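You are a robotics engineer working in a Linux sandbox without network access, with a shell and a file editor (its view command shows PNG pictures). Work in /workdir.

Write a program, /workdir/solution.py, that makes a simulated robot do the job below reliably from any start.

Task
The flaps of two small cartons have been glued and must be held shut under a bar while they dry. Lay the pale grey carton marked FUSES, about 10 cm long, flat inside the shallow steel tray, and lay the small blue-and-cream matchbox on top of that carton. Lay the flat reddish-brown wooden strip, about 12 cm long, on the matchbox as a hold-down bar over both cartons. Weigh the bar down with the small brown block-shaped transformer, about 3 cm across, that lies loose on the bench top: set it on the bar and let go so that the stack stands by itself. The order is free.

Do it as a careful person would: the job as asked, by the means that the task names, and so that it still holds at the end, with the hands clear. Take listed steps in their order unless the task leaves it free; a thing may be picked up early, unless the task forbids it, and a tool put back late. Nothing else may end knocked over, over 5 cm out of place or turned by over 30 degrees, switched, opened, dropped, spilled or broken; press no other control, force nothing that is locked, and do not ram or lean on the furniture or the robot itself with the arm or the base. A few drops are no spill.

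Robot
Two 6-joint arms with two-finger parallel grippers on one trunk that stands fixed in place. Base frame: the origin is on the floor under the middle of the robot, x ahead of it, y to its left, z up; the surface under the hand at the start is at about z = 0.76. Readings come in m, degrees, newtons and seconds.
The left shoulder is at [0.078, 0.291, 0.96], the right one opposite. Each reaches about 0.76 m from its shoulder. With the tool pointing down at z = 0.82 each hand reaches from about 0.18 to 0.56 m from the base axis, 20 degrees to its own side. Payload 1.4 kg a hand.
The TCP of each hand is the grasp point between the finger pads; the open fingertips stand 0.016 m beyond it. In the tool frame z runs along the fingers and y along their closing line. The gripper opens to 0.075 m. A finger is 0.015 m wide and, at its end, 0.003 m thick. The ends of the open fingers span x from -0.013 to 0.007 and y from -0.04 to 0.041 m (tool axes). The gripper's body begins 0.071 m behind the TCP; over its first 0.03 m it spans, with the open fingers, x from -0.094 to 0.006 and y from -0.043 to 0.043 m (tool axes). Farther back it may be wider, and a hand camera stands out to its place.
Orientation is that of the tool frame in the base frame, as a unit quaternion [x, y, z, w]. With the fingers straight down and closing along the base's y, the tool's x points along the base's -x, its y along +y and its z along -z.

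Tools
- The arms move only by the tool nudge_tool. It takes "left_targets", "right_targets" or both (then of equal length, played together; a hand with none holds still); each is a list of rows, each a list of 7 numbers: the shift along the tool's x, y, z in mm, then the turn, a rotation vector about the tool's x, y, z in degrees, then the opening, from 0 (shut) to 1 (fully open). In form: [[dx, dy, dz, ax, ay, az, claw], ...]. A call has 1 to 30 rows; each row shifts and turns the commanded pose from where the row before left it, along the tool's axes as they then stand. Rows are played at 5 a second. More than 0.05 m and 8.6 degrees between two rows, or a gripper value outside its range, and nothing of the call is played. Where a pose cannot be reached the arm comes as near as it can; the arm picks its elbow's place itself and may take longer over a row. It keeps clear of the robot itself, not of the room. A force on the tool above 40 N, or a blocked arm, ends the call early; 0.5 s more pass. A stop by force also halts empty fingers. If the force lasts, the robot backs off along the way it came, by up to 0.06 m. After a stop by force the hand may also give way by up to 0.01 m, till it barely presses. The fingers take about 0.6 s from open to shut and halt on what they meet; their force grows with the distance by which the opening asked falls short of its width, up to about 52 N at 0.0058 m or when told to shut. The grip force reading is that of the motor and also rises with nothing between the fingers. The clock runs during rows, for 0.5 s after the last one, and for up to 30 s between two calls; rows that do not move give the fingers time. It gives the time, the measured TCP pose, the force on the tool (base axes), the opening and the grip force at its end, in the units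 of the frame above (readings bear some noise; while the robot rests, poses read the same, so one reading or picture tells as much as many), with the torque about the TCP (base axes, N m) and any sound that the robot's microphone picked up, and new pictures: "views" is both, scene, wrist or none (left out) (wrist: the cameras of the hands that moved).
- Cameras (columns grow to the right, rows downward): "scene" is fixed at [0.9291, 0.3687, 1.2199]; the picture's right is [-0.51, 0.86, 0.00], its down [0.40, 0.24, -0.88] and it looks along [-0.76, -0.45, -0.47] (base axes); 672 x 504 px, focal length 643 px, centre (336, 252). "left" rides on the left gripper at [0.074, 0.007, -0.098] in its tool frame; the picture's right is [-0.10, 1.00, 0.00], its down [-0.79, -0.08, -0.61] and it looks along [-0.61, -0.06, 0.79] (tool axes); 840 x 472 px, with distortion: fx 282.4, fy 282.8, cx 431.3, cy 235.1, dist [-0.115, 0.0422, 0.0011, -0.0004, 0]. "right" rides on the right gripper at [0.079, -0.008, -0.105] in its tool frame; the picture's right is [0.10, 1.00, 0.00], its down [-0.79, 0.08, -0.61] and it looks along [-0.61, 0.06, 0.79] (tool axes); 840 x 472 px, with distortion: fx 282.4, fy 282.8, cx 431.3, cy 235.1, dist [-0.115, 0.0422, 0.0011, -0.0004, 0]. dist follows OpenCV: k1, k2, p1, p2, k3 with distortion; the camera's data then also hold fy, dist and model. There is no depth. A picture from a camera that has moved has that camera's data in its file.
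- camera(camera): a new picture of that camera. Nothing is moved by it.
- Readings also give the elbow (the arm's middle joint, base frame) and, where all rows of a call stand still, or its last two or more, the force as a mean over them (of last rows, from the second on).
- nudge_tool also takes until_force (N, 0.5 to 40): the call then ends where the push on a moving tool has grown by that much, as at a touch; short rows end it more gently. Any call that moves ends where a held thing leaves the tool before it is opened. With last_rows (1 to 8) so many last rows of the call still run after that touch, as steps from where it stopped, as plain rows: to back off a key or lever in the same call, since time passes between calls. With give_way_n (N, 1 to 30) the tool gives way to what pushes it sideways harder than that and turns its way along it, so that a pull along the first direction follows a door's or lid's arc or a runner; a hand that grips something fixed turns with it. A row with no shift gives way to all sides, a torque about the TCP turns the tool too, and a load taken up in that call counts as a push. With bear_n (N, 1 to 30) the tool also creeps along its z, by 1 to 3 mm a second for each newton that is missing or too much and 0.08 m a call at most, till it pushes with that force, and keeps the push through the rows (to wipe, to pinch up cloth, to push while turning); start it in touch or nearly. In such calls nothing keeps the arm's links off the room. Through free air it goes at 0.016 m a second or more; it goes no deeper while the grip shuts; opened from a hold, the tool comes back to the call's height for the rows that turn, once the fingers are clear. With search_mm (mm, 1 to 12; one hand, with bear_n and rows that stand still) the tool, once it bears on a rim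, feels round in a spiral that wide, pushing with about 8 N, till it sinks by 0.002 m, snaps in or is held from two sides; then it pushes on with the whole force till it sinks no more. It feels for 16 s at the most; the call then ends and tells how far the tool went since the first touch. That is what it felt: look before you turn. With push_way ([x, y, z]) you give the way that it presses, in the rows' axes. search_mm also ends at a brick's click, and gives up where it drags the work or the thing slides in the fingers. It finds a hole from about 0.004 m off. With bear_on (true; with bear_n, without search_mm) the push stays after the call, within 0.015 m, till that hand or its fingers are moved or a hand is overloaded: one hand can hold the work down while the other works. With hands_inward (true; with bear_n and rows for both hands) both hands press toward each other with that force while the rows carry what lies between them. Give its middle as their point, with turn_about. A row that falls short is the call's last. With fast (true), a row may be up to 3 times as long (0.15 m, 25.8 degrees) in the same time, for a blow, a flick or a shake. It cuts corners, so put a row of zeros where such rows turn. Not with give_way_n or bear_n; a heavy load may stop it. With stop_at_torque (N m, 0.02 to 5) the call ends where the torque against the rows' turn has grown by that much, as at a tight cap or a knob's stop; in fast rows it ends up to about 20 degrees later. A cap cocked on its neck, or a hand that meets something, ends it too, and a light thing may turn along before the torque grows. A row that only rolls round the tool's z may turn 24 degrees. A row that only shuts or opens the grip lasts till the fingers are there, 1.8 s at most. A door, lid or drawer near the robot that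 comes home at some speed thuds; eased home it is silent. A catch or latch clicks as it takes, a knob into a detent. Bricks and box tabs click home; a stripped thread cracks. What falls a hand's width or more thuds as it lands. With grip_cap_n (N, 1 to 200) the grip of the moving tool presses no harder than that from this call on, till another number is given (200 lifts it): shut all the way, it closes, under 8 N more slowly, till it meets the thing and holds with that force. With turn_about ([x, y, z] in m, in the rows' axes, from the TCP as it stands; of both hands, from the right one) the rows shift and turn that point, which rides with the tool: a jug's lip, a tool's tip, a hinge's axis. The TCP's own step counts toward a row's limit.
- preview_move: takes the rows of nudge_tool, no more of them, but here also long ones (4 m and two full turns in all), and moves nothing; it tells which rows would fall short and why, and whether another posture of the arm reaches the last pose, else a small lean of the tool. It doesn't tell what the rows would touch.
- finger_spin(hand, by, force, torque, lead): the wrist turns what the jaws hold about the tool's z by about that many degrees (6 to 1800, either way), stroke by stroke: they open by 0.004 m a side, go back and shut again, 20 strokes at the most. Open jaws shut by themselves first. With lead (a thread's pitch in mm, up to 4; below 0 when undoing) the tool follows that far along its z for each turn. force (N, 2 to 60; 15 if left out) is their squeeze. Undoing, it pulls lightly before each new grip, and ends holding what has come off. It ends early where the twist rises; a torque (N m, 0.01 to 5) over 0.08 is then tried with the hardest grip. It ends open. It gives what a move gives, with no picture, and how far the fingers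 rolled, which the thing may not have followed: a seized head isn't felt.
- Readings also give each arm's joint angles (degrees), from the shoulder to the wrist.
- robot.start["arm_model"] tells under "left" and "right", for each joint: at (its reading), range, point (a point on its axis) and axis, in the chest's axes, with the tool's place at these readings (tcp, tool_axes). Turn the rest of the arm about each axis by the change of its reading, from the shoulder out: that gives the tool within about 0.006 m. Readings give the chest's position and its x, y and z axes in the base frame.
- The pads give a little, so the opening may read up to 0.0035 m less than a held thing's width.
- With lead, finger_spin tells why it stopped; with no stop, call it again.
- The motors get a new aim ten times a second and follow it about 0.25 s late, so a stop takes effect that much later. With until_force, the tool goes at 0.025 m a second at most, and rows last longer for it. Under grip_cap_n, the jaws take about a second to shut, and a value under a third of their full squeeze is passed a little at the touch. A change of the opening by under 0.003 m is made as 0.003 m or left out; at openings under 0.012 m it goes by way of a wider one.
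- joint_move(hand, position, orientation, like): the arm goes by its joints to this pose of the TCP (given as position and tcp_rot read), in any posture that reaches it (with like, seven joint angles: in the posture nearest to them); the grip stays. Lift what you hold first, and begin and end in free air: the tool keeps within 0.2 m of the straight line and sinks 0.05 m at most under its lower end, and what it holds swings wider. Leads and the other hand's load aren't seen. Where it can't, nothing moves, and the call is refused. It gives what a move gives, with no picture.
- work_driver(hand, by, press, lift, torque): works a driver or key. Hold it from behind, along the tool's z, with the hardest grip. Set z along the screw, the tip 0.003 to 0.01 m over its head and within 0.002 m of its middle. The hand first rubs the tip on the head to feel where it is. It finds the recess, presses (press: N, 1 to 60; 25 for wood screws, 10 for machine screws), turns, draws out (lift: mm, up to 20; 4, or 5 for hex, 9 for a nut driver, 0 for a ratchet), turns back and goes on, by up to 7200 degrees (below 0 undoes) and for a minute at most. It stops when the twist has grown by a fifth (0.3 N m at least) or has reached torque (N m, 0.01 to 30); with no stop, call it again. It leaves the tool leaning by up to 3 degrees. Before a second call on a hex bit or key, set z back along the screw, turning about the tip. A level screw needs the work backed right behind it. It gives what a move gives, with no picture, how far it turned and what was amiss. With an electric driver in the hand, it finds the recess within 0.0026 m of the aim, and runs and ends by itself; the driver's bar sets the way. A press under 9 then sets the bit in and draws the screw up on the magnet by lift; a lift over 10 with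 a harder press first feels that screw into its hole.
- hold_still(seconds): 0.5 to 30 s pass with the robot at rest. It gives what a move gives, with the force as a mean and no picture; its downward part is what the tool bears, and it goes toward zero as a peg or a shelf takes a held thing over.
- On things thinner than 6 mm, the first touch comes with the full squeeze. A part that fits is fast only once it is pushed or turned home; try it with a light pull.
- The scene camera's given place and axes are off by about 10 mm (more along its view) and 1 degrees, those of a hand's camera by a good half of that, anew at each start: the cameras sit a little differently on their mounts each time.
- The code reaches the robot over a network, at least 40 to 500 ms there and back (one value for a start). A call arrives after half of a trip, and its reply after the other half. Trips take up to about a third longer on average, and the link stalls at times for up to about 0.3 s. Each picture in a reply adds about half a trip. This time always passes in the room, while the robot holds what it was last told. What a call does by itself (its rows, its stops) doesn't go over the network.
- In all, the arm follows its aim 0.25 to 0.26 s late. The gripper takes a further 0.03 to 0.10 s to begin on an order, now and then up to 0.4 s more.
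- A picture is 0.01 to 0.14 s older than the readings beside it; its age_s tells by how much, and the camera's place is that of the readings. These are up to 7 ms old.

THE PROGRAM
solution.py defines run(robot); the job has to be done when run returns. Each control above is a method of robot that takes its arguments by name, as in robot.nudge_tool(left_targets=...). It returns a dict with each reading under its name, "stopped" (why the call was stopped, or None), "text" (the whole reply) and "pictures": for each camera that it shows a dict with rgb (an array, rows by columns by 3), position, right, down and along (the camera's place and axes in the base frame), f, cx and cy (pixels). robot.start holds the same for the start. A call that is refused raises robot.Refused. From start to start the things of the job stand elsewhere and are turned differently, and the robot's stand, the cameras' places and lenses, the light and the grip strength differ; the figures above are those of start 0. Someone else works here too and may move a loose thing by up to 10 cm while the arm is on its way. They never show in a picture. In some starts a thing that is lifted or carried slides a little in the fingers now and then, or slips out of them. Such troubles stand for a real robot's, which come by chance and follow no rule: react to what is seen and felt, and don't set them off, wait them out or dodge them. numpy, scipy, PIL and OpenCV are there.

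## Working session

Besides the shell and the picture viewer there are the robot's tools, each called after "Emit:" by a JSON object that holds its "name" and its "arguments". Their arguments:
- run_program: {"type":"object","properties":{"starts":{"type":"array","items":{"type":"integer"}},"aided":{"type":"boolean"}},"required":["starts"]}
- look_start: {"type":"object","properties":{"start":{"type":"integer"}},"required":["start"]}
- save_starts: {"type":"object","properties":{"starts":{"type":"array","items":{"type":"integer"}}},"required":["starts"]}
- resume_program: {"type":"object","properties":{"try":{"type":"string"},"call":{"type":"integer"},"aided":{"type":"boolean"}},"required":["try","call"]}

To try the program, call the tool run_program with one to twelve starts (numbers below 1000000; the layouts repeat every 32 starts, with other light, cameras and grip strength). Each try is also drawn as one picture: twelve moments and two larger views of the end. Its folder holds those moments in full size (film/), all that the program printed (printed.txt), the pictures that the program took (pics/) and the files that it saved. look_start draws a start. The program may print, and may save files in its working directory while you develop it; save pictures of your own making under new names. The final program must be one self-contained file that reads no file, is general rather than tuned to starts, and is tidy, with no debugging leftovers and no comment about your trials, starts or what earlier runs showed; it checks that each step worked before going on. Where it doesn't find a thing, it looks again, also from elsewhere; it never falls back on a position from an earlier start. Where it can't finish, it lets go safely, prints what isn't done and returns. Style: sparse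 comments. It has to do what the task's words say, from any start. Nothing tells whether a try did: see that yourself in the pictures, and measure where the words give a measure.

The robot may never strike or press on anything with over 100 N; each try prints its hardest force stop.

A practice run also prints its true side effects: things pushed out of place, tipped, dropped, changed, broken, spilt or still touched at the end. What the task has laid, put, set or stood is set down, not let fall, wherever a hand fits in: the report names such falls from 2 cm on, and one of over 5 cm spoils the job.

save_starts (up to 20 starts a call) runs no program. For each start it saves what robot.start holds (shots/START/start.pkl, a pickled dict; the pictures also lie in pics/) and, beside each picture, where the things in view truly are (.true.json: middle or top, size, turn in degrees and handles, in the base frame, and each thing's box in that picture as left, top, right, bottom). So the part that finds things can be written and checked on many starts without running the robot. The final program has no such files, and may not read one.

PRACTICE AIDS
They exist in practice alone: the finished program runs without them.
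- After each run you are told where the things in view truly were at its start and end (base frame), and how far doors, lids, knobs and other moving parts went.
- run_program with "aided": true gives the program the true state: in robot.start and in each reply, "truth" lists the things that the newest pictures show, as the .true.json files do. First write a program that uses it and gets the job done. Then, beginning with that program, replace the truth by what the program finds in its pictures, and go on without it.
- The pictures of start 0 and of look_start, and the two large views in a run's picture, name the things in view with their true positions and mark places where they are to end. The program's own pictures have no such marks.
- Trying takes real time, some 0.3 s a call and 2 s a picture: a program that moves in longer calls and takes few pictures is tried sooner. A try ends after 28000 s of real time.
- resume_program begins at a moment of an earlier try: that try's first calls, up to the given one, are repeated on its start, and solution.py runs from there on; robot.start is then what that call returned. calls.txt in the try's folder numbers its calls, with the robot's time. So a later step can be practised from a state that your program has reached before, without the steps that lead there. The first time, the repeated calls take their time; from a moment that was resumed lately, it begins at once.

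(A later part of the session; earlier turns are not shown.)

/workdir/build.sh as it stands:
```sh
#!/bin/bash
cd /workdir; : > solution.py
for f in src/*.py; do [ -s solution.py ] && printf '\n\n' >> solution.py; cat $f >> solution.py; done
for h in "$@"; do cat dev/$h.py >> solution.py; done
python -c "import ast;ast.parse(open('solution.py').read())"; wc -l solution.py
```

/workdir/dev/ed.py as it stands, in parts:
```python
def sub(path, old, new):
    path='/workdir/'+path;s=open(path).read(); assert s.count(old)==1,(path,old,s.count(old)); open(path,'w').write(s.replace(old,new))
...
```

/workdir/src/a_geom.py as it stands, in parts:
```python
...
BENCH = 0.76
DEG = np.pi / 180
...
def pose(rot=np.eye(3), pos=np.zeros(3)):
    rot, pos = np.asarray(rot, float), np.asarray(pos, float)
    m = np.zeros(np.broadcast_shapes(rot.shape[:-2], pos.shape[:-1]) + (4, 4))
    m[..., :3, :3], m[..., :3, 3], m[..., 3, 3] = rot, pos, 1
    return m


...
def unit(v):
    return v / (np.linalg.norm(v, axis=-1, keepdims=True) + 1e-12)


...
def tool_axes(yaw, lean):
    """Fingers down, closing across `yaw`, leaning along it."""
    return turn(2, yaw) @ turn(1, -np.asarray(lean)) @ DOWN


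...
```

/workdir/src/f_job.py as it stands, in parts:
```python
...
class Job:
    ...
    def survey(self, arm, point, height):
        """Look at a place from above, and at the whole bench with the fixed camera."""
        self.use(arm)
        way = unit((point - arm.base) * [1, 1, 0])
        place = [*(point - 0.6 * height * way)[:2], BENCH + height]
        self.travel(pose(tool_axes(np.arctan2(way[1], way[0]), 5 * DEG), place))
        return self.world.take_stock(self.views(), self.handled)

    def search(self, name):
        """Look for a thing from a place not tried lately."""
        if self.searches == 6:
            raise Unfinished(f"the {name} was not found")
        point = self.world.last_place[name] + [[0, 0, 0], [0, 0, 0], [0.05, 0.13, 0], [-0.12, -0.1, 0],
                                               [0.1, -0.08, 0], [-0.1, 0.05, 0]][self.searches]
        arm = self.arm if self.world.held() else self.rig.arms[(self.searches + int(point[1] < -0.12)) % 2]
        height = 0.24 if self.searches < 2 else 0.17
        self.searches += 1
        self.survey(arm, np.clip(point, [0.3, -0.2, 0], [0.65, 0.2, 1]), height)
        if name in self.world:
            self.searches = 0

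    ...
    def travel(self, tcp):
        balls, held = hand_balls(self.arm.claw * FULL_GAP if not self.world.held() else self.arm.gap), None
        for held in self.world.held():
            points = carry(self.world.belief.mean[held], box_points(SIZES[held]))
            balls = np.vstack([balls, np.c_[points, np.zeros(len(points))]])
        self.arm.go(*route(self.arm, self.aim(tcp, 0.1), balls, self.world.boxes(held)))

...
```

```bash
cd /workdir; cat src/c_see.py; cat src/d_plan.py
```

```text
# ---------------------------------------------------------------- pictures

# Colours as log brightness, pinkness and yellowness, all against the bench: share, mean, spread.
COLOURS = {
    "tray": [
        (0.090, -0.79, -0.002, -0.03, 0.31, 0.012, 0.067), (0.034, -0.13, -0.011, -0.14, 0.26, 0.008, 0.036),
        (0.029, -0.79, 0.030, -0.15, 0.46, 0.031, 0.073)],
    "carton": [
        (0.104, 0.09, 0.041, -0.19, 0.25, 0.013, 0.056), (0.051, -0.65, 0.057, -0.14, 0.33, 0.022, 0.067)],
    "matchbox": [
        (0.031, 0.27, -0.024, -0.11, 0.19, 0.009, 0.025), (0.040, -1.01, 0.222, 0.11, 0.29, 0.057, 0.109),
        (0.059, 0.02, -0.134, -0.32, 0.27, 0.034, 0.066), (0.025, -0.30, -0.006, 0.05, 0.44, 0.023, 0.103)],
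    "strip": [
        (0.030, -0.71, 0.091, 0.38, 0.25, 0.024, 0.089), (0.141, -0.01, 0.085, 0.21, 0.25, 0.024, 0.070)],
    "transformer": [
        (0.007, -1.56, 0.013, 0.19, 0.23, 0.017, 0.097), (0.026, -0.99, 0.115, 0.25, 0.31, 0.039, 0.112),
        (0.096, -0.66, 0.027, -0.03, 0.31, 0.014, 0.062)],
    "bench": [
        (0.092, -0.13, 0.005, 0.03, 0.17, 0.007, 0.035), (0.084, 0.10, -0.002, -0.01, 0.13, 0.006, 0.028)],
    "other": [
        (0.053, -0.78, 0.005, -0.02, 0.72, 0.019, 0.141), (0.008, -0.51, -0.068, 0.37, 0.61, 0.115, 0.375)]}
GRAIN = np.array([0.16, 0.016, 0.05], np.float32)
WORK_MIDDLE = np.array([0.5, -0.08, BENCH])


def blur(image, sigma):
    return cv2.GaussianBlur(image, (0, 0), sigma)


def look_up(image, pixels):
    flat = pixels.reshape(-1, 2).astype(np.float32)
    rows = np.resize(flat, (len(flat) // 1024 + 1, 1024, 2))
    values = cv2.remap(image, rows, None, cv2.INTER_LINEAR).reshape(rows.size // 2, -1)
    return values[:len(flat)].reshape(*pixels.shape[:-1], values.shape[1])


class View:
    """A picture with its lens and the maps that things are matched against."""

    def __init__(self, picture):
        self.stated = pose(np.array([picture["right"], picture["down"], picture["along"]]).T, picture["position"])
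        self.focal = np.array([picture["f"], picture.get("fy", picture["f"])], np.float32)
        self.centre = np.array([picture["cx"], picture["cy"]], np.float32)
        self.bend = [float(k) for k in picture.get("dist", np.zeros(4))[:4]]
        r, g, b = np.moveaxis(np.log(np.asarray(picture["rgb"], np.float32)[..., :3] + 6), -1, 0)
        yellow = (r + g) / 2 - b
        self.colour = np.dstack([(r + g + b) / 3, blur(r - g - 0.44 * yellow, 0.8), blur(yellow, 0.8)])
        self.free = np.ones(r.shape, np.float32)
        self.shares = self.ridges = None

    def project(self, points):
        """Pixels of points given in the camera's frame."""
        depth = np.maximum(points[..., 2], 0.01)
        x, y = points[..., 0] / depth, points[..., 1] / depth
        k1, k2, p1, p2 = self.bend
        r = np.minimum(x * x + y * y, 4)
        k = 1 + r * (k1 + k2 * r) + 2 * (p1 * y + p2 * x)
        return np.stack([x * k + p2 * r, y * k + p1 * r], -1) * self.focal + self.centre

    def cover(self, points, margin, mask=None):
        """Blank out the convex body with these corners."""
        mask = self.free if mask is None else mask
        a, b = np.triu_indices(len(points), 1)
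        between = points[a] + np.linspace(0, 1, 4)[:, None, None] * (points[b] - points[a])
        hull = cv2.convexHull(self.project(between.reshape(-1, 3)).round().astype(np.int32))
        cv2.fillConvexPoly(mask, hull, 0)
        cv2.polylines(mask, [hull], True, 0, int(2 * margin + 1))

    def bench_colour(self, camera):
        """The commonest colour where the bench should be, and the share of the picture that has it."""
        rows, columns = np.mgrid[4:self.free.shape[0]:8, 4:self.free.shape[1]:8].reshape(2, -1)
        rays = np.c_[(np.c_[columns, rows] - self.centre) / self.focal, np.ones(len(rows))] @ camera[:3, :3].T
        spots = camera[:3, 3] + rays * ((BENCH - camera[2, 3]) / np.minimum(rays[:, 2], -1e-3))[:, None]
        on = (np.linalg.norm(spots - WORK_MIDDLE, axis=1) < 0.3) & (self.free[rows, columns] > 0)
        colours = self.colour[rows, columns][on]
        colours = colours[colours[:, 0] > 4.1]
        if len(colours) < 50:
            return np.array([4.7, 0.03, 0.33], np.float32), 0.0
        near = np.exp(-0.5 * (((colours[::len(colours) // 60 + 1, None] - colours) / GRAIN) ** 2).sum(-1))
        weights = near[near.sum(1).argmax()]
        for _ in range(6):
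            middle = weights @ colours / weights.sum()
            weights = np.exp(-0.5 * (((colours - middle) / (GRAIN * [2, 1, 1])) ** 2).sum(-1))
        return middle.astype(np.float32), weights.sum() / len(rows)

    def interpret(self, bench):
        """Work out each pixel's chance of being each thing, and the way its edge runs."""
        colour = blur(self.colour, 0.8) - bench
        likely = {}
        for name, blobs in COLOURS.items():
            likely[name] = 1e-12
            for share, *rest in blobs:
                mean, spread = np.float32(rest[:3]), np.float32(rest[3:])
                off = ((colour - mean) / spread) ** 2 @ np.ones(3, np.float32)
                likely[name] = likely[name] + np.float32(share / spread.prod()) * np.exp(-0.5 * np.minimum(off, 60))
        total = sum(likely.values())
        self.shares = {name: value / total for name, value in likely.items()}
        dx, dy = (cv2.Sobel(colour / GRAIN, -1, *order, scale=1 / 8) for order in ((1, 0), (0, 1)))
        xx, yy, xy = (blur((a * b) @ np.ones(3, np.float32), 1.0) for a, b in ((dx, dx), (dy, dy), (dx, dy)))
        self.ridges = np.dstack([xx - yy, 2 * xy]) / (xx + yy + 0.25)[..., None]


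def rails(rings, count, trim=0.0):
    """Samples along the lengthwise edges of a loft: point, half a step along, and both faces' normals."""
    along, across = np.diff(rings, axis=0), np.roll(rings, -1, 1) - rings
    normals = unit(np.cross(across[:-1] + across[1:], along + np.roll(along, -1, 1)))
    outward = rings + across / 2 - rings.mean(1, keepdims=True)
    normals *= np.sign((normals * outward[1:]).sum(-1, keepdims=True))
    shares = trim + (1 - 2 * trim) * (np.arange(count) + 0.5)[:, None, None, None] / count
    parts = np.broadcast_arrays(rings[:-1] + shares * along, along * (0.5 - trim) / count,
                                normals, np.roll(normals, 1, 1))
    return np.stack(parts, -2).reshape(-1, 4, 3)


def box_edges(size, spacing, corner):
    edges = []
    for axis, length in enumerate(size):
        rings = np.array([[[end, -1, -1], [end, 1, -1], [end, 1, 1], [end, -1, 1]] for end in (-1, 1)])
        trim = min(corner / length, 0.2)
        edges.append(rails(np.roll(rings, axis, -1) * np.array(size) / 2, max(1, round(length / spacing)), trim))
    return np.concatenate(edges)


def tray_edges(spacing, thin):
    """The tray's rim, as a thin blade or as the top of a box, and the line round its floor for flat views."""
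    rings = []
    for inset in (TRAY_WALL * thin, 3 * TRAY_WALL):
        edges = box_edges(np.array(SIZES["tray"]) - [inset, inset, TRAY_WALL * thin], spacing, 0.011)
        rings.append(edges[edges[:, 0, 2] > 0.98 * edges[:, 0, 2].max()])
    rim, floor = rings
    if thin:
        side = rim[:, 2] + rim[:, 3] - UP
        rim[:, 2], rim[:, 3] = 0.02 * UP + side, 0.02 * UP - side
    floor[:, 0, 2] = TRAY_FLOOR + 0.001 - SIZES["tray"][2] / 2
    floor[:, 2] = floor[:, 3] = unit(-floor[:, 2] - floor[:, 3])
    return np.concatenate(rings)


def transformer_edges(spacing):
    """The transformer's core, and the coil that shows at both its ends."""
    coil = box_edges(COIL, spacing, 0.001)
    coil = coil[np.abs(coil[:, 0, 0]) > 0.49 * COIL[0]]
    coil[:, 2] = coil[:, 3] = np.sign(coil[:, 0]) * [1, 0, 0]
    return np.concatenate([box_edges(CORE, spacing, 0.002), coil])


def finger_edges(gap):
    return np.concatenate([rails(rings, 3) for rings in finger_points(gap, np.array([14, 6, -10, -32, -50]) / 1000)])


def facing(normals, points):
    """Cosines between the normals and the way to the camera."""
    return -(normals * unit(points)).sum(-1)


def edge_lines(view, edges, where, rounding=0.0):
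    """The edges in view: their picks, pixels, half steps, outward normals, and pixels per step of the pose."""
    points = carry(where, edges[:, 0])
    along, first, second = np.moveaxis(edges[:, 1:] @ where[:3, :3].T, 1, 0)
    most, least = np.sort([facing(first, points), facing(second, points)], 0)[::-1]
    outward = unit(np.cross(along, points))
    outward *= np.sign((outward * (first + second)).sum(-1, keepdims=True))
    rim = least < 0.06
    points = points + rounding * (np.where(rim[:, None], outward, unit(first + second)) - first - second)
    pixels = view.project(points)
    steps = view.project(points + along) - pixels
    normals = unit(steps[:, ::-1] * [1, -1])
    normals *= np.sign((normals * (view.project(points + 0.001 * outward) - pixels)).sum(-1, keepdims=True))
    pull = np.stack([(normals * (view.project(points + 1e-4 * axis) - pixels)).sum(-1) / 1e-4
                     for axis in where[:3, :3].T], -1)
    shown = (most > 0.06) & (points[:, 2] > 0.03) & (np.linalg.norm(steps, axis=1) > 1.0)
    return shown, rim, points, pixels, steps, normals, np.c_[pull, np.cross(edges[:, 0], pull)]


def edge_strength(view, pixels, steps, normals, reach, bright_line):
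    """How strong an edge is at each half pixel to either side of where it is expected."""
    offsets = np.arange(-reach - 2, reach + 2.1, 0.5)
    grid = (pixels[:, None, None] + offsets[:, None, None] * normals[:, None, None]
            + np.linspace(-0.85, 0.85, 7)[:, None] * steps[:, None, None])
    profile = look_up(view.colour, grid).mean(2) / GRAIN
    step = (profile[:, 6:-2] - profile[:, 2:-6]) / 2
    line = profile[:, 4:-4, 0] - np.maximum(profile[:, 8:, 0], profile[:, :-8, 0])
    strength = np.linalg.norm(step, axis=-1) + bright_line[:, None] * np.maximum(line, 0)
    return offsets[4:-4], strength, step[..., 0]


def nearest_peaks(offsets, strength, expected, width):
    """Per edge the offset and strength of the peak that best suits the expected offset."""
    left, middle, right = strength[:, :-2], strength[:, 1:-1], strength[:, 2:]
    places = offsets[1:-1] + 0.25 * (right - left) / np.maximum(2 * middle - left - right, 1e-6)
    merit = np.where((middle > left) & (middle >= right), middle, 0)
    best = (merit * np.exp(-0.5 * np.minimum(((places - expected[:, None]) / width) ** 2, 60))).argmax(1)
    rows = np.arange(len(best))
    return np.clip(places[rows, best], offsets[0], offsets[-1]), merit[rows, best]


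def fit_edges(view, edges, where, expected, spread, usable, rounding=0.0, bright_line=False, dark=False):
    """Draw a pose onto the picture's edges. Returns it, what the edges tell of it, and how many agree."""
    precision = np.linalg.inv(spread)
    bright_line = np.broadcast_to(bright_line, len(edges))
    for width in (2.5, 1.5, 1.0):
        shown, rim, points, pixels, steps, normals, slope = edge_lines(view, edges, where, rounding)
        pick = shown & usable(points) & (look_up(view.free, pixels)[:, 0] > 0.9)
        if pick.sum() < 3:
            return where, np.zeros((6, 6)), np.zeros(6), 0.0
        offsets, strength, rise = edge_strength(view, pixels[pick], steps[pick], normals[pick],
                                                round(2.4 * width) + 1, bright_line[pick])
        if dark:
            strength = np.where(rim[pick, None], np.maximum(rise, 0), np.abs(rise))
        slope, length = slope[pick], np.minimum(np.linalg.norm(steps[pick], axis=1) / 6, 1)
        drift, step = step_between(expected, where), np.zeros(6)
        for _ in range(4):
            found, merit = nearest_peaks(offsets, strength, slope @ step, width)
            agree = merit ** 2 / (merit ** 2 + 0.25) / (1 + ((found - slope @ step) / (0.8 * width)) ** 2)
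            weighted = slope.T * agree * length
            step = np.linalg.solve(precision + weighted @ slope, weighted @ found - precision @ drift)
        where = stepped(where, step)
    return where, weighted @ slope, weighted @ (found - slope @ step), agree @ length / length.sum()


def best_pose(rate, where, spread, chance, tries=1200):
    """The best rated pose, or set of poses, among those that the spread allows."""
    lever = np.resize(np.repeat([1, 0.05], 3), len(spread))
    sizes, ways = np.linalg.eigh(spread * np.outer(lever, lever))
    root = (ways * np.sqrt(np.abs(sizes)))[:, -9:].T / lever
    draws = 1.3 * chance.standard_normal((tries, len(root)))
    draws[0] = 0
    for scatter in (0.5, 0.3, 0.15, 0.08, 0.0):
        poses = stepped(where, (draws @ root).reshape(-1, *where.shape[:-2], 6))
        order = np.argsort(0.006 * (draws ** 2).sum(1) - rate(poses))[:16]
        draws = np.r_[draws[order], np.repeat(draws[order], 16, 0) + chance.normal(0, scatter, (256, len(root)))]
    return poses[order[0]]


class Shape:
    """A thing as samples on its edges and faces."""

    def __init__(self, name):
        self.name, size = name, np.array(SIZES[name])
        self.rounding = {"strip": 0.002, "tray": 0.001}.get(name, 0.0005)
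        self.bright_line = name == "tray"
        if name == "tray":
            self.rough, self.fine = tray_edges(0.026, False), tray_edges(0.011, True)
        elif name == "transformer":
            self.rough, self.fine = transformer_edges(0.012), transformer_edges(0.009)
        else:
            self.rough, self.fine = (box_edges(size, spacing, 0.002) for spacing in (max(size[0] / 5, 0.012), 0.011))
        spots = []
        for axis, side in itertools.product(range(3), (-1, 1)):
            grid = np.unique(box_points(size * np.where(np.arange(3) == axis, 0, 0.72), size[0] / 5), axis=0)
            normal = side * np.eye(3)[axis]
            spots += [(p + normal * size / 2, normal * size.prod() / size[axis] / len(grid)) for p in grid]
        self.spots = np.array(spots)

    def rater(self, view, edges=slice(None), spots=slice(None)):
        """A function that rates poses in the camera's frame by colour inside and outside, and by edges."""
        own = np.dstack([view.shares[self.name], np.ones_like(view.free)]) * view.free[..., None]
        ridges = np.dstack([view.ridges, np.ones_like(view.free)]) * view.free[..., None]
        edges, spots = self.rough[edges].astype(np.float32), self.spots[spots].astype(np.float32)

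        def mean(values, weights):
            total = (values * weights[..., None]).sum(1)
            return total[:, 0] / (total[:, 1] + 0.1 * weights.sum(1) + 1e-9)

        def rate(poses):
            poses = poses.astype(np.float32)
            eye = inverse(poses)[:, None, :3, 3].astype(np.float32)
            pixels = view.project(carry(poses, edges[:, 0]))
            steps = view.project(carry(poses, edges[:, 0] + edges[:, 1])) - pixels
            length = np.hypot(steps[..., 0], steps[..., 1]) + 1e-6
            normals = steps[..., ::-1] * np.float32([1, -1]) / length[..., None]
            normals *= np.sign((normals * (pixels - view.project(poses[:, None, :3, 3]))).sum(-1, keepdims=True))
            first, second = (((eye - edges[:, 0]) * edges[:, k]).sum(-1) > 0 for k in (2, 3))
            nx, ny = np.moveaxis(normals, -1, 0)
            cos, sin, free = np.moveaxis(look_up(ridges, pixels), -1, 0)
            edge = mean(np.stack([cos * (nx * nx - ny * ny) + 2 * sin * nx * ny, free], -1), length * (first | second))
            margin = np.maximum(2.5, 0.002 * view.focal[0] / poses[:, 2, 3])[:, None, None]
            within, outside = (mean(look_up(own, pixels + side * margin * normals), length * (first ^ second))
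                               for side in (-1, 1))
            area = np.maximum((unit(eye - spots[:, 0]) * spots[:, 1]).sum(-1), 0)
            inside = mean(look_up(own, view.project(carry(poses, spots[:, 0]))), area)
            return 0.5 * inside + 0.7 * within - 0.9 * outside + 0.8 * edge

        return rate


class Skin:
    """The pattern on a thing's faces as one picture showed it, to know the thing's pose again by."""

    def __init__(self, view, name, where):
        self.frame, size, eye = view.frame, np.array(SIZES[name]), inverse(where)[:3, 3]
        normals = np.diag(np.sign(eye))
        grids = [np.unique(box_points((size - 0.004) * (normal == 0), size.sum() / 55), axis=0) + normal * size / 2
                 for normal in normals]
        face = np.repeat(range(3), [len(grid) for grid in grids])
        points = np.concatenate(grids)
        seen = look_up(self.pattern(view), view.project(carry(where, points)))
        weights = seen[:, 3] * (unit(eye - points) * normals[face]).sum(1)
        keep = weights > 0.2
        self.points, self.colours, self.weights = points[keep].astype(np.float32), seen[keep, :3], weights[keep]
        self.faces = np.eye(3, dtype=np.float32)[face[keep]]

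    @staticmethod
    def pattern(view):
        return np.dstack([blur(view.colour, 1.5) / GRAIN, view.free])

    def rater(self, view):
        """A function that tells how well the pattern correlates with the picture at given poses."""
        pattern, noise = self.pattern(view), 0.3 * self.weights.sum() + 1e-9

        def rate(poses):
            seen = look_up(pattern, view.project(carry(poses.astype(np.float32), self.points)))
            weights = (seen[..., 3] * self.weights).astype(np.float32)[..., None]
            shares = np.swapaxes(weights * self.faces, 1, 2)
            shares /= shares.sum(2, keepdims=True) + 1e-6
            a, b = (colours - self.faces @ (shares @ colours) for colours in (seen[..., :3], self.colours))
            aa, bb, ab = ((weights * p * q).sum((1, 2)) for p, q in ((a, a), (b, b), (a, b)))
            return ab / np.sqrt((aa + noise) * (bb + noise))

        return rate
# ---------------------------------------------------------------- planning

SHOULDER_PLATE = (pose(pos=[0.0, 0.0, 0.828]), (0.325, 0.88, 0.07))
TALL_SIDE = (pose(turn(2, -12 * DEG), [0.47, -0.62, 0.93]), (0.5, 0.5, 0.34))
CLUTTER_TOP = BENCH + 0.025
TIP_CLEARANCE, GRIP_DEPTH, JAW_ROOM = 0.0038, 0.013, 0.011


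def solids(name, where):
    """A thing as boxes."""
    x, y, z = SIZES[name]
    if name != "tray":
        return [(where, (x, y, z))]
    parts = [([0, 0, (TRAY_FLOOR - z) / 2], (x, y, TRAY_FLOOR))]
    for sign in (-1, 1):
        parts += [([sign * (x - TRAY_WALL) / 2, 0, 0], (TRAY_WALL, y, z)),
                  ([0, sign * (y - TRAY_WALL) / 2, 0], (x, TRAY_WALL, z))]
    return [(where @ pose(pos=offset), size) for offset, size in parts]


def clearances(arm, tcp, balls, boxes, floor=BENCH):
    """Per TCP pose: the room left to the boxes, the floor, the robot's trunk and the tall things at the side."""
    links = arm_shape(arm.base, arm.joints(tcp))[1]
    links = np.concatenate([links, (links[:, :1] + links[:, 1:2]) / 2], 1)
    points = np.concatenate([carry(tcp, balls[:, :3]), links], 1)
    radii = np.r_[balls[:, 3], 0.05, 0.05, 0.06, 0.04]
    trunk, side, *rooms = [(box_distance(points, *box) - radii).min(-1) for box in [SHOULDER_PLATE, TALL_SIDE, *boxes]]
    return np.min([trunk, *rooms], 0), (points[..., 2] - radii).min(-1) - floor, trunk, side


def pose_cost(arm, tcp, gap, boxes, rise):
    """How awkward it is to work at these poses and to rise straight up from them."""
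    readings = np.stack([tcp, tcp @ inverse(arm.error)])
    slack, limit = np.minimum(arm.margins(readings), arm.margins(raised(readings, rise)))
    cost = np.mean(8 * np.exp(-np.maximum(slack, 0) / 0.015) + 3 * np.exp(-np.maximum(limit, 0) / (6 * DEG)), 0)
    cost[limit[0] < 2 * DEG] = np.inf
    good = np.isfinite(cost)
    if good.any():
        balls = hand_balls(gap)
        room, _, trunk, side = clearances(arm, tcp[good], balls, boxes)
        trunk = np.minimum(trunk, clearances(arm, raised(tcp[good], 0.035), balls, [])[2])
        body = np.minimum(*clearances(arm, tcp[good], balls[balls[:, 2] < -0.04], boxes)[:2])
        sight = box_distance(carry(tcp[good], SIGHT_LINE), *SHOULDER_PLATE).min(-1)
        extra = (4 * np.exp(-room / 0.003) + 6 * np.exp(-body / 0.008) + 8 * np.exp(-trunk / 0.008)
                 + (np.maximum(0.03 - side, 0) / 0.025) ** 2 + 6 * np.exp(-np.maximum(sight, 0) / 0.008))
        cost[good] += np.where((room < 0) | (body < 0.002) | (trunk < 0.004), np.inf, extra)
    return cost


def upright(where, size):
    """The same box with its axes renamed so that z points most nearly up."""
    k = np.abs(where[2, :3]).argmax()
    order = [(k + 1) % 3, (k + 2) % 3, k]
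    rot = where[:3, :3][:, order]
    if rot[2, 2] < 0:
        rot = rot * [1, -1, -1]
    return pose(rot, where[:3, 3]), np.array(size)[order]


def tip_pose(point, yaw, lean):
    """TCP poses that put the pads over a point and the lowest corner of the fingertips at its height."""
    rot = tool_axes(yaw, lean)
    tips = finger_points(0.0, FINGER[:1, 0]).reshape(-1, 3)
    pos = point - rot @ PAD
    pos[..., 2] = point[2] - (rot[..., 2, :] @ tips.T).min(-1)
    return pose(rot, pos)


def top_of(name, where):
    """The height of the face that bears other things."""
    height = upright(where, SIZES[name])[1][2]
    return where[2, 3] + (TRAY_FLOOR - height / 2 if name == "tray" else height / 2)


def twists(name):
    """The turns against its seat that a thing may be given, with their costs."""
    if name == "carton":
        angles = np.array([0, -4, 4, 180, 176, 184]) * DEG
        return angles, np.abs(wrap(angles, np.pi)) / (2 * DEG)
    angles = np.arange(0, 360, 15) * DEG
    off, square = np.abs(wrap(angles, np.pi)), np.abs(wrap(angles, np.pi / 2))
    weight = {"matchbox": 1.5, "strip": 4.0, "transformer": 0.6}[name]
    return angles, weight * (np.sqrt(off) + (0 if name == "strip" else np.sqrt(square)))


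def grasps(arms, frame, size, boxes):
    """Every way to take an upright box from above, as dicts with a cost."""
    leans = np.arange(-45, 51, 5) * DEG
    point = frame[:3, 3] + max(TIP_CLEARANCE - size[2] / 2, size[2] / 2 - GRIP_DEPTH) * UP
    found = []
    for arm, quarter in itertools.product(arms, range(4)):
        width = size[1 - quarter % 2]
        if width > FULL_GAP - 0.01:
            continue
        tcp = tip_pose(point, np.full(len(leans), heading(frame) + quarter * np.pi / 2), leans)
        gaps = [min(FULL_GAP, width + 2 * room) for room in (JAW_ROOM, 0.007, 0.004)]
        costs = np.array([pose_cost(arm, tcp, gap, boxes, 0.015) + 1.2 * i for i, gap in enumerate(gaps)])
        for i, lean in enumerate(leans):
            cost = costs[:, i].min() + ((lean + 5 * DEG) / (25 * DEG)) ** 2 + 15 * width
            if np.isfinite(cost):
                found.append(dict(arm=arm, holds=inverse(tcp[i]) @ frame, width=width,
                                  gap=gaps[costs[:, i].argmin()], cost=cost))
    return found


def set_down(grasp, name, spot, boxes, turns):
    """The cheapest turn for a held thing at a spot, and its cost."""
    angles, costs = turns
    tcp = spot @ pose(turn(2, angles)) @ inverse(grasp["holds"])
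    costs = costs + pose_cost(grasp["arm"], tcp, grasp["width"] + 0.008, boxes, 0.03 if name == "carton" else 0.015)
    return angles[costs.argmin()], costs.min()


def best_grasp(options, name, spot, boxes, turns):
    """The grasp that is cheapest together with setting the thing down at the spot."""
    best, lowest = None, np.inf
    for option in sorted(options, key=lambda o: o["cost"]):
        if option["cost"] >= lowest:
            break
        cost = option["cost"] + set_down(option, name, spot, boxes, turns)[1]
        if cost < lowest:
            best, lowest = option, cost
    return best


def best_pull(arms, frame, size, ways, boxes, whim):
    """The cheapest way to set the shut fingertips on an upright box and draw it along one of the ways."""
    swings, leans = np.mgrid[-75:76:25, -45:46:15].reshape(2, -1) * DEG
    body, best = carry(frame, box_points(size, 0.01)), None
    for rank, way in enumerate(ways):
        swept = body + np.linspace(0.3, 1, 6)[:, None, None] * way
        room = min([box_distance(swept, *box).min() for box in boxes], default=1)
        if room < 0.002:
            continue
        lead = np.min(np.maximum(size[:2] / 2 - 0.009, 0) / (np.abs(unit(way) @ frame[:3, :2]) + 0.01))
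        point = frame[:3, 3] + lead * unit(way) + size[2] / 2 * UP
        for arm in arms:
            tcp = tip_pose(point, np.arctan2(*(point - arm.base)[1::-1]) + swings, leans)
            costs = sum(pose_cost(arm, end, 0.0, boxes, 0.015) for end in (tcp, shifted(tcp, way)))
            costs += (leans / (30 * DEG)) ** 2 + 0.3 * np.abs(swings) + 0.3 * rank + 6 * np.exp(-room / 0.012) + whim()
            if costs.min() < (best["cost"] if best else np.inf):
                best = dict(arm=arm, holds=inverse(tcp[costs.argmin()]) @ frame, way=way, cost=costs.min())
    return best


def route(arm, goal, balls, boxes):
    """Stations of the lowest way to the goal that clears the bench and what lies on it."""
    start = arm.read
    best, lowest = [goal], np.inf
    heights = (0, 0.015, 0.03, 0.05, 0.08, 0.13)
    starts, goals = ({height: arm.above(end, height) for height in heights} for end in (start, goal))
    for first, second in sorted(itertools.product(heights, heights), key=sum):
        a, b = starts[first], goals[second]
        qa, qb = arm.joints(a), arm.joints(b)
        path = arm.tcp(qa + np.linspace(0, 1, 24)[:, None] * (qb - qa))
        room, above, _, side = clearances(arm, path, balls, boxes, CLUTTER_TOP)
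        lack = max(0.016 - min(room.min(), above.min()), 0) + 0.2 * max(min(side[0], side[-1], 0.03) - side.min(), 0)
        cost = first + second + 30 * lack
        if cost < lowest:
            best, lowest = [a] * bool(first) + [b] * bool(second) + [goal], cost
        if cost == first + second:
            break
    return best
```

```bash
cd /workdir; cat dev/hook.py dev/sabotage.py dev/brief.sh dev/force_drag.py
```

```text
# ==== development hooks
import pickle,functools,time,traceback
np.set_printoptions(precision=1,suppress=True,linewidth=200)
_plain_run=run
def run(robot):
    out=open('o.txt','w',buffering=1);LOG=[];MOV=[];P=functools.partial(print,file=out);J=[];TR={}
    TN={'fuse box':'carton','parts tray':'tray','matchbox':'matchbox','wooden offcut':'strip','small transformer':'transformer'}
    def hook(cls,fn,after=None,before=None):
        old=getattr(cls,fn)
        def new(self,*a,**k):
            if before: before(self,*a,**k)
            r=old(self,*a,**k)
            if after: after(self,r,*a,**k)
            return r
        setattr(cls,fn,new)
    hook(Job,'__init__',lambda s,r,*a:J.append(s))
    T=lambda:'%.0fs #%d'%(J[0].rig.state['time_s'],N[0]);N=[0];TAG=['start'];S={};PT={}
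    mm=lambda v:'['+' '.join('%.0f'%x for x in np.asarray(v)*1e3).replace('-0','0')+']'
    def called(s,r,c,**k):
        N[0]+=1
        if r.get('stopped') or 'out of reach' in r['text'] or 'sound' in r['text']: P('   !!',T(),r.get('stopped'),[l for l in r['text'].split('\n') if 'out of reach' in l or 'sound' in l])
        for t in r.get('truth',[]):
            if t['name'] in TN: n=TN[t['name']];TR[n]=(pose(turn(2,(t['yaw']+(0 if n in('tray','strip') else 90))*DEG),t['centre']),t.get('tilt',0))
    hook(Rig,'call',called)
    hook(Arm,'play',lambda s,r,*a,**k:MOV.append(dict(n=N[0],arm=s.name,told=s.told,read=s.read,force=s.rig.state[s.name+'_wrist_force'],tag=TAG[0],gap=s.gap)))
    def taken(s,v,cam,pic,hand,gap):
        LOG.append(dict(cam=cam,hand=hand,pic=dict(pic,rgb=cv2.imencode('.png',pic['rgb'])[1]),gap=gap,read=J[0].arm.read,tag=T()+' '+TAG[0],T=dict(TR),belief=s.belief.copy(),casts=[*s.casts[cam]],fits=dict(s.finger_fits)));v.log=LOG[-1];v.i=len(LOG)-1
    hook(World,'take_in',taken)
    hook(World,'sight',lambda s,r,v,n,*a:S.setdefault(n,[]).append(r))
    def tracked(s,r,v,*a):
        o=''
        for n,l in S.items():
            if len(l)>1 or n in s.held(): o+=' %s%s %s v%.1f'%(n[:5],'+' if n in r[0] else '-' if n in r[1] else '?','/'.join('%.2f'%x.merit for x in l[1:]),l[0].seen)
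        o and P('   .',v.i,v.frame[0],o);v.log['after']=s.belief.copy();v.log['found']=r
    hook(World,'track',tracked,lambda *a:S.clear())
    def sought(s,r,vs,n,*a):
        P('   seek' if J[0].handled or J[0].failures or not r else '   .seek',n,r,*([mm(s[n][:3,3]),'up',s[n][2,:3],'on',s.belief.parent[n]] if r else []),'best',*sorted(['%.2f'%x.merit for x in S.get(n,[]) if x.seen>.35])[::-1][:4],'true',*((mm(TR[n][0][:3,3]),TR[n][1]) if n in TR else ''))
        for v in vs: v.log['after']=s.belief.copy()
    hook(World,'seek',sought,lambda *a:S.clear())
    def stage(fn):
        def b(s,*a):
            TAG[0]=fn+' '+(a[0] if a and isinstance(a[0],str) else '');P('   .'*(fn=='survey')+T(),TAG[0],'@%d'%len(LOG))
        hook(Job,fn,None,b)
    for fn in('take','drag','put','recover','search','survey','give_up','put_back'): stage(fn)
    def planned(s,g,n):
        if not g: return
        t=s.world.lying(n)[0]@inverse(g['holds']);P('   plan',g['arm'].name,'lean %.0f'%(np.arcsin(t[2,0])/DEG),'w',g['width'],'gap %.3f cost %.1f'%(g['gap'],g['cost']))
    hook(Job,'plan',planned)
    def rel(s,n):
        u=under(n)
        return ['rel',mm((s.world[n]-s.world[u])[:3,3])]+(['true',mm((TR[n][0]-TR[u][0])[:3,3])] if n in TR and u in TR else []) if n in s.world and u in s.world else []
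    hook(Job,'line_up',lambda s,r,t,h,n:P('   .lined',mm((s.hand()-raised(t(),h))[:3,3]),step_between(t(),s.hand())[3:]/DEG,'E',step_between(np.eye(4),s.world.belief.mean[s.arm.name])*np.repeat([1e3,1/DEG],3),*(rel(s,s.world.held()[0]) if s.world.held() else [])))
    hook(Arm,'descend',lambda s,r,t:P('   .down',T(),r,mm((s.read-t)[:3,3])))
    hook(Job,'lower',lambda s,r,t,*a:P('   low',mm((s.hand()-t())[:3,3]),*(rel(s,s.world.held()[0]) if s.world.held() else [])))
    def looked(s,r,*a):
        for n in s.world.held(): P('   .  holds',mm(s.world.belief.mean[n][:3,3]),'lean %.1f'%(np.arcsin((inverse(s.world[s.arm.name])@s.world.lying(n)[0])[0,2])/DEG),'gap',s.arm.gap)
    hook(Job,'look',looked)
    def placed(s,r,n):
        if under(n) in s.world and n in s.world: P('   placed',s.seated(n),*rel(s,n),'twist %.0f'%(wrap(heading(s.world.lying(n)[0])-heading(s.seat(n)),np.pi)/DEG))
    hook(Job,'put',placed)
    hook(Arm,'wipe',lambda s,r,w:P('   wiped',mm(w),s.name,mm(s.read[:3,3]),'lean %.0f'%(np.arcsin(s.read[2,0])/DEG),s.rig.state[s.name+'_wrist_force']))
    hook(Upset,'__init__',None,lambda s,m:P('   UPSET',T(),m))
    try: _plain_run(robot)
    except Exception: P(traceback.format_exc());raise
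    finally: P(T(),'end');pickle.dump([{k:(vars(v) if isinstance(v,Belief) else v) for k,v in e.items()} for e in LOG],open('log.pkl','wb'));pickle.dump(MOV,open('mov.pkl','wb'))


# ==== development sabotage
_hooked_run=run
def run(robot):
    rs=np.random.default_rng(int(abs(robot.start['left_position'][0])*1e4+abs(robot.start['pictures']['scene']['position'][0])*1e5)+SEED)
    todo={STACK[1+rs.integers(4)]:rs.choice(KINDS)}
    old=Job.put
    def put(s,name):
        kind=todo.pop(name,None)
        if not kind: return old(s,name)
        W=s.world;holds=lambda:inverse(W[s.arm.name])@W.lying(name)[0]
        if kind=='back':
            s.travel(raised(s.arm.read,.04));s.put_back(name);print('SABOTAGE back',name);raise Upset('test')
        if kind=='edge':
            h=s.hand();lean=np.arcsin(h[2,0]);best=None
            for spot in W.bare_spots(name)[::3]:
                for a in np.arange(0,360,30)*DEG:
                    for sg in(-1,1):
                        rot=turn(2,a)@h[:3,:3]@turn(1,sg*70*DEG);t=pose(rot,spot);low=carry(t@holds(),box_points(W.lying(name)[1],1))[:,2].min();t=raised(t,BENCH+.003-low)
                        if rot[2,2]>-.55: continue
                        c=pose_cost(s.arm,t[None],s.width+.02,W.boxes(name),.02)[0]+5*np.linalg.norm(spot-BOTH_REACH)
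                        if np.isfinite(c) and (best is None or c<best[0]): best=(c,t)
                if best and best[0]<2: break
            if not best: print('SABOTAGE none',name);return old(s,name)
            t=best[1];s.travel(raised(t,.04));s.arm.arrive(s.aim(raised(t,.015)));s.arm.descend(s.aim(t));off=t[:3,3]
        else:
            g=dict(arm=s.arm,holds=holds(),width=s.width);an,c=set_down(g,name,s.seat(name),W.boxes(name),twists(name))
            a=rs.uniform(0,6.28);off=rs.uniform(.018,.05)*np.array([np.cos(a),np.sin(a),0])
            t=shifted(s.seat(name)@pose(turn(2,an+rs.normal(0,.2)))@inverse(holds()),off+[0,0,rs.uniform(.02,.04)])
            s.travel(t)
        s.arm.set_gap(s.width+.022);W.forget(name);print('SABOTAGE',kind,name,off.round(3));raise Upset('test')
    Job.put=put
    _hooked_run(robot)
SEED=0;KINDS=['drop','drop','drop','edge','edge','back']
#!/bin/bash
for d in "$@"; do echo -n "== $d"; grep -v '^   \.\|^0s #0' $d/o.txt | sed 's/^\([0-9]*s #[0-9]* \(take\|recover\|search\|end\|give\)\)/@@\1/; s/^ */ |/; s/\(!! .*#[0-9]*\).*held thing left.*/\1 LEFT/; s/UPSET.*held thing left.*//' | tr -d '\n' | sed 's/ |@@/\n/g; s/[0-9]*s #/#/g'; echo; done

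_plan=Job.plan
def _forced(self,name):
    return _plan(self,name) if self.drags[name] or self.settings[name] else None
Job.plan=_forced
```

```bash
cd /workdir/dev; cp ../src/f_job.py /tmp/f_job_before.py; PYTHONPATH=. python - <<'EOF'
from ed import *
sub('../src/f_job.py','''        way = unit((point - arm.base) * [1, 1, 0])
        place = [*(point - 0.6 * height * way)[:2], BENCH + height]
        self.travel(pose(tool_axes(np.arctan2(way[1], way[0]), 5 * DEG), place))
''','''        way = (point - arm.base)[:2]
        place = arm.base[:2] + unit(way) * max(np.linalg.norm(way) - 0.6 * height, 0.2)
        self.travel(pose(tool_axes(np.arctan2(way[1], way[0]), 5 * DEG), [*place, BENCH + height]))
''')
sub('../src/f_job.py','[0.3, -0.2, 0], [0.65, 0.2, 1]','[0.22, -0.2, 0], [0.65, 0.2, 1]')
EOF
cat ed.py; sed -i "s/^SEED=.*/SEED=1;KINDS=['edge']/" sabotage.py; sed -i "s/for spot in W.bare_spots(name)\[::3\]:/for spot in sorted(W.bare_spots(name)[::3],key=lambda p:np.linalg.norm(p-BOTH_REACH)):/" sabotage.py; cd ..; ./build.sh hook sabotage; grep -l "SABOTAGE" runs/022*/printed.txt | xargs grep SABOTAGE
```

```text
def sub(path, old, new):
    path='/workdir/'+path;s=open(path).read(); assert s.count(old)==1,(path,old,s.count(old)); open(path,'w').write(s.replace(old,new))
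def between(path, a, b, new):
    path='/workdir/'+path;s=open(path).read(); assert s.count(a)==1,(a,s.count(a)); i=s.index(a); j=s.index(b,i) if b else len(s); open(path,'w').write(s[:i]+new+s[j:])
1781 solution.py
runs/022_start104/printed.txt:SABOTAGE drop carton [-0. -0.  0.]
runs/022_start105/printed.txt:SABOTAGE drop matchbox [-0.  0.  0.]
runs/022_start107/printed.txt:SABOTAGE edge transformer [ 0.2 -0.2  0.8]
runs/022_start108/printed.txt:SABOTAGE drop strip [0. 0. 0.]
runs/022_start110/printed.txt:SABOTAGE back carton
runs/022_start111/printed.txt:SABOTAGE drop transformer [-0.  0.  0.]
runs/022_start112/printed.txt:SABOTAGE drop transformer [-0. -0.  0.]
runs/022_start113/printed.txt:SABOTAGE drop carton [-0. -0.  0.]
runs/022_start114/printed.txt:SABOTAGE drop matchbox [ 0. -0.  0.]
runs/022_start97/printed.txt:SABOTAGE drop matchbox [-0. -0.  0.]Traceback (most recent call last):
  File "<stdin>", line 2, in <module>
  File "/workdir/dev/ed.py", line 2, in sub
    path='/workdir/'+path;s=open(path).read(); assert s.count(old)==1,(path,old,s.count(old)); open(path,'w').write(s.replace(old,new))
                            ~~~~^^^^^^
FileNotFoundError: [Errno 2] No such file or directory: '/workdir/../src/f_job.py'
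```

```bash
cd /workdir/dev; PYTHONPATH=. python - <<'EOF'
from ed import *
sub('src/f_job.py','''        way = unit((point - arm.base) * [1, 1, 0])
        place = [*(point - 0.6 * height * way)[:2], BENCH + height]
        self.travel(pose(tool_axes(np.arctan2(way[1], way[0]), 5 * DEG), place))
''','''        way = (point - arm.base)[:2]
        place = arm.base[:2] + unit(way) * max(np.linalg.norm(way) - 0.6 * height, 0.2)
        self.travel(pose(tool_axes(np.arctan2(way[1], way[0]), 5 * DEG), [*place, BENCH + height]))
''')
sub('src/f_job.py','[0.3, -0.2, 0], [0.65, 0.2, 1]','[0.22, -0.2, 0], [0.65, 0.2, 1]')
EOF
cd ..; ./build.sh hook sabotage; diff /tmp/f_job_before.py src/f_job.py
```

```text
1781 solution.py
42,44c42,44
<         way = unit((point - arm.base) * [1, 1, 0])
<         place = [*(point - 0.6 * height * way)[:2], BENCH + height]
<         self.travel(pose(tool_axes(np.arctan2(way[1], way[0]), 5 * DEG), place))
---
>         way = (point - arm.base)[:2]
>         place = arm.base[:2] + unit(way) * max(np.linalg.norm(way) - 0.6 * height, 0.2)
>         self.travel(pose(tool_axes(np.arctan2(way[1], way[0]), 5 * DEG), [*place, BENCH + height]))
56c56
<         self.survey(arm, np.clip(point, [0.3, -0.2, 0], [0.65, 0.2, 1]), height)
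---
>         self.survey(arm, np.clip(point, [0.22, -0.2, 0], [0.65, 0.2, 1]), height)
```

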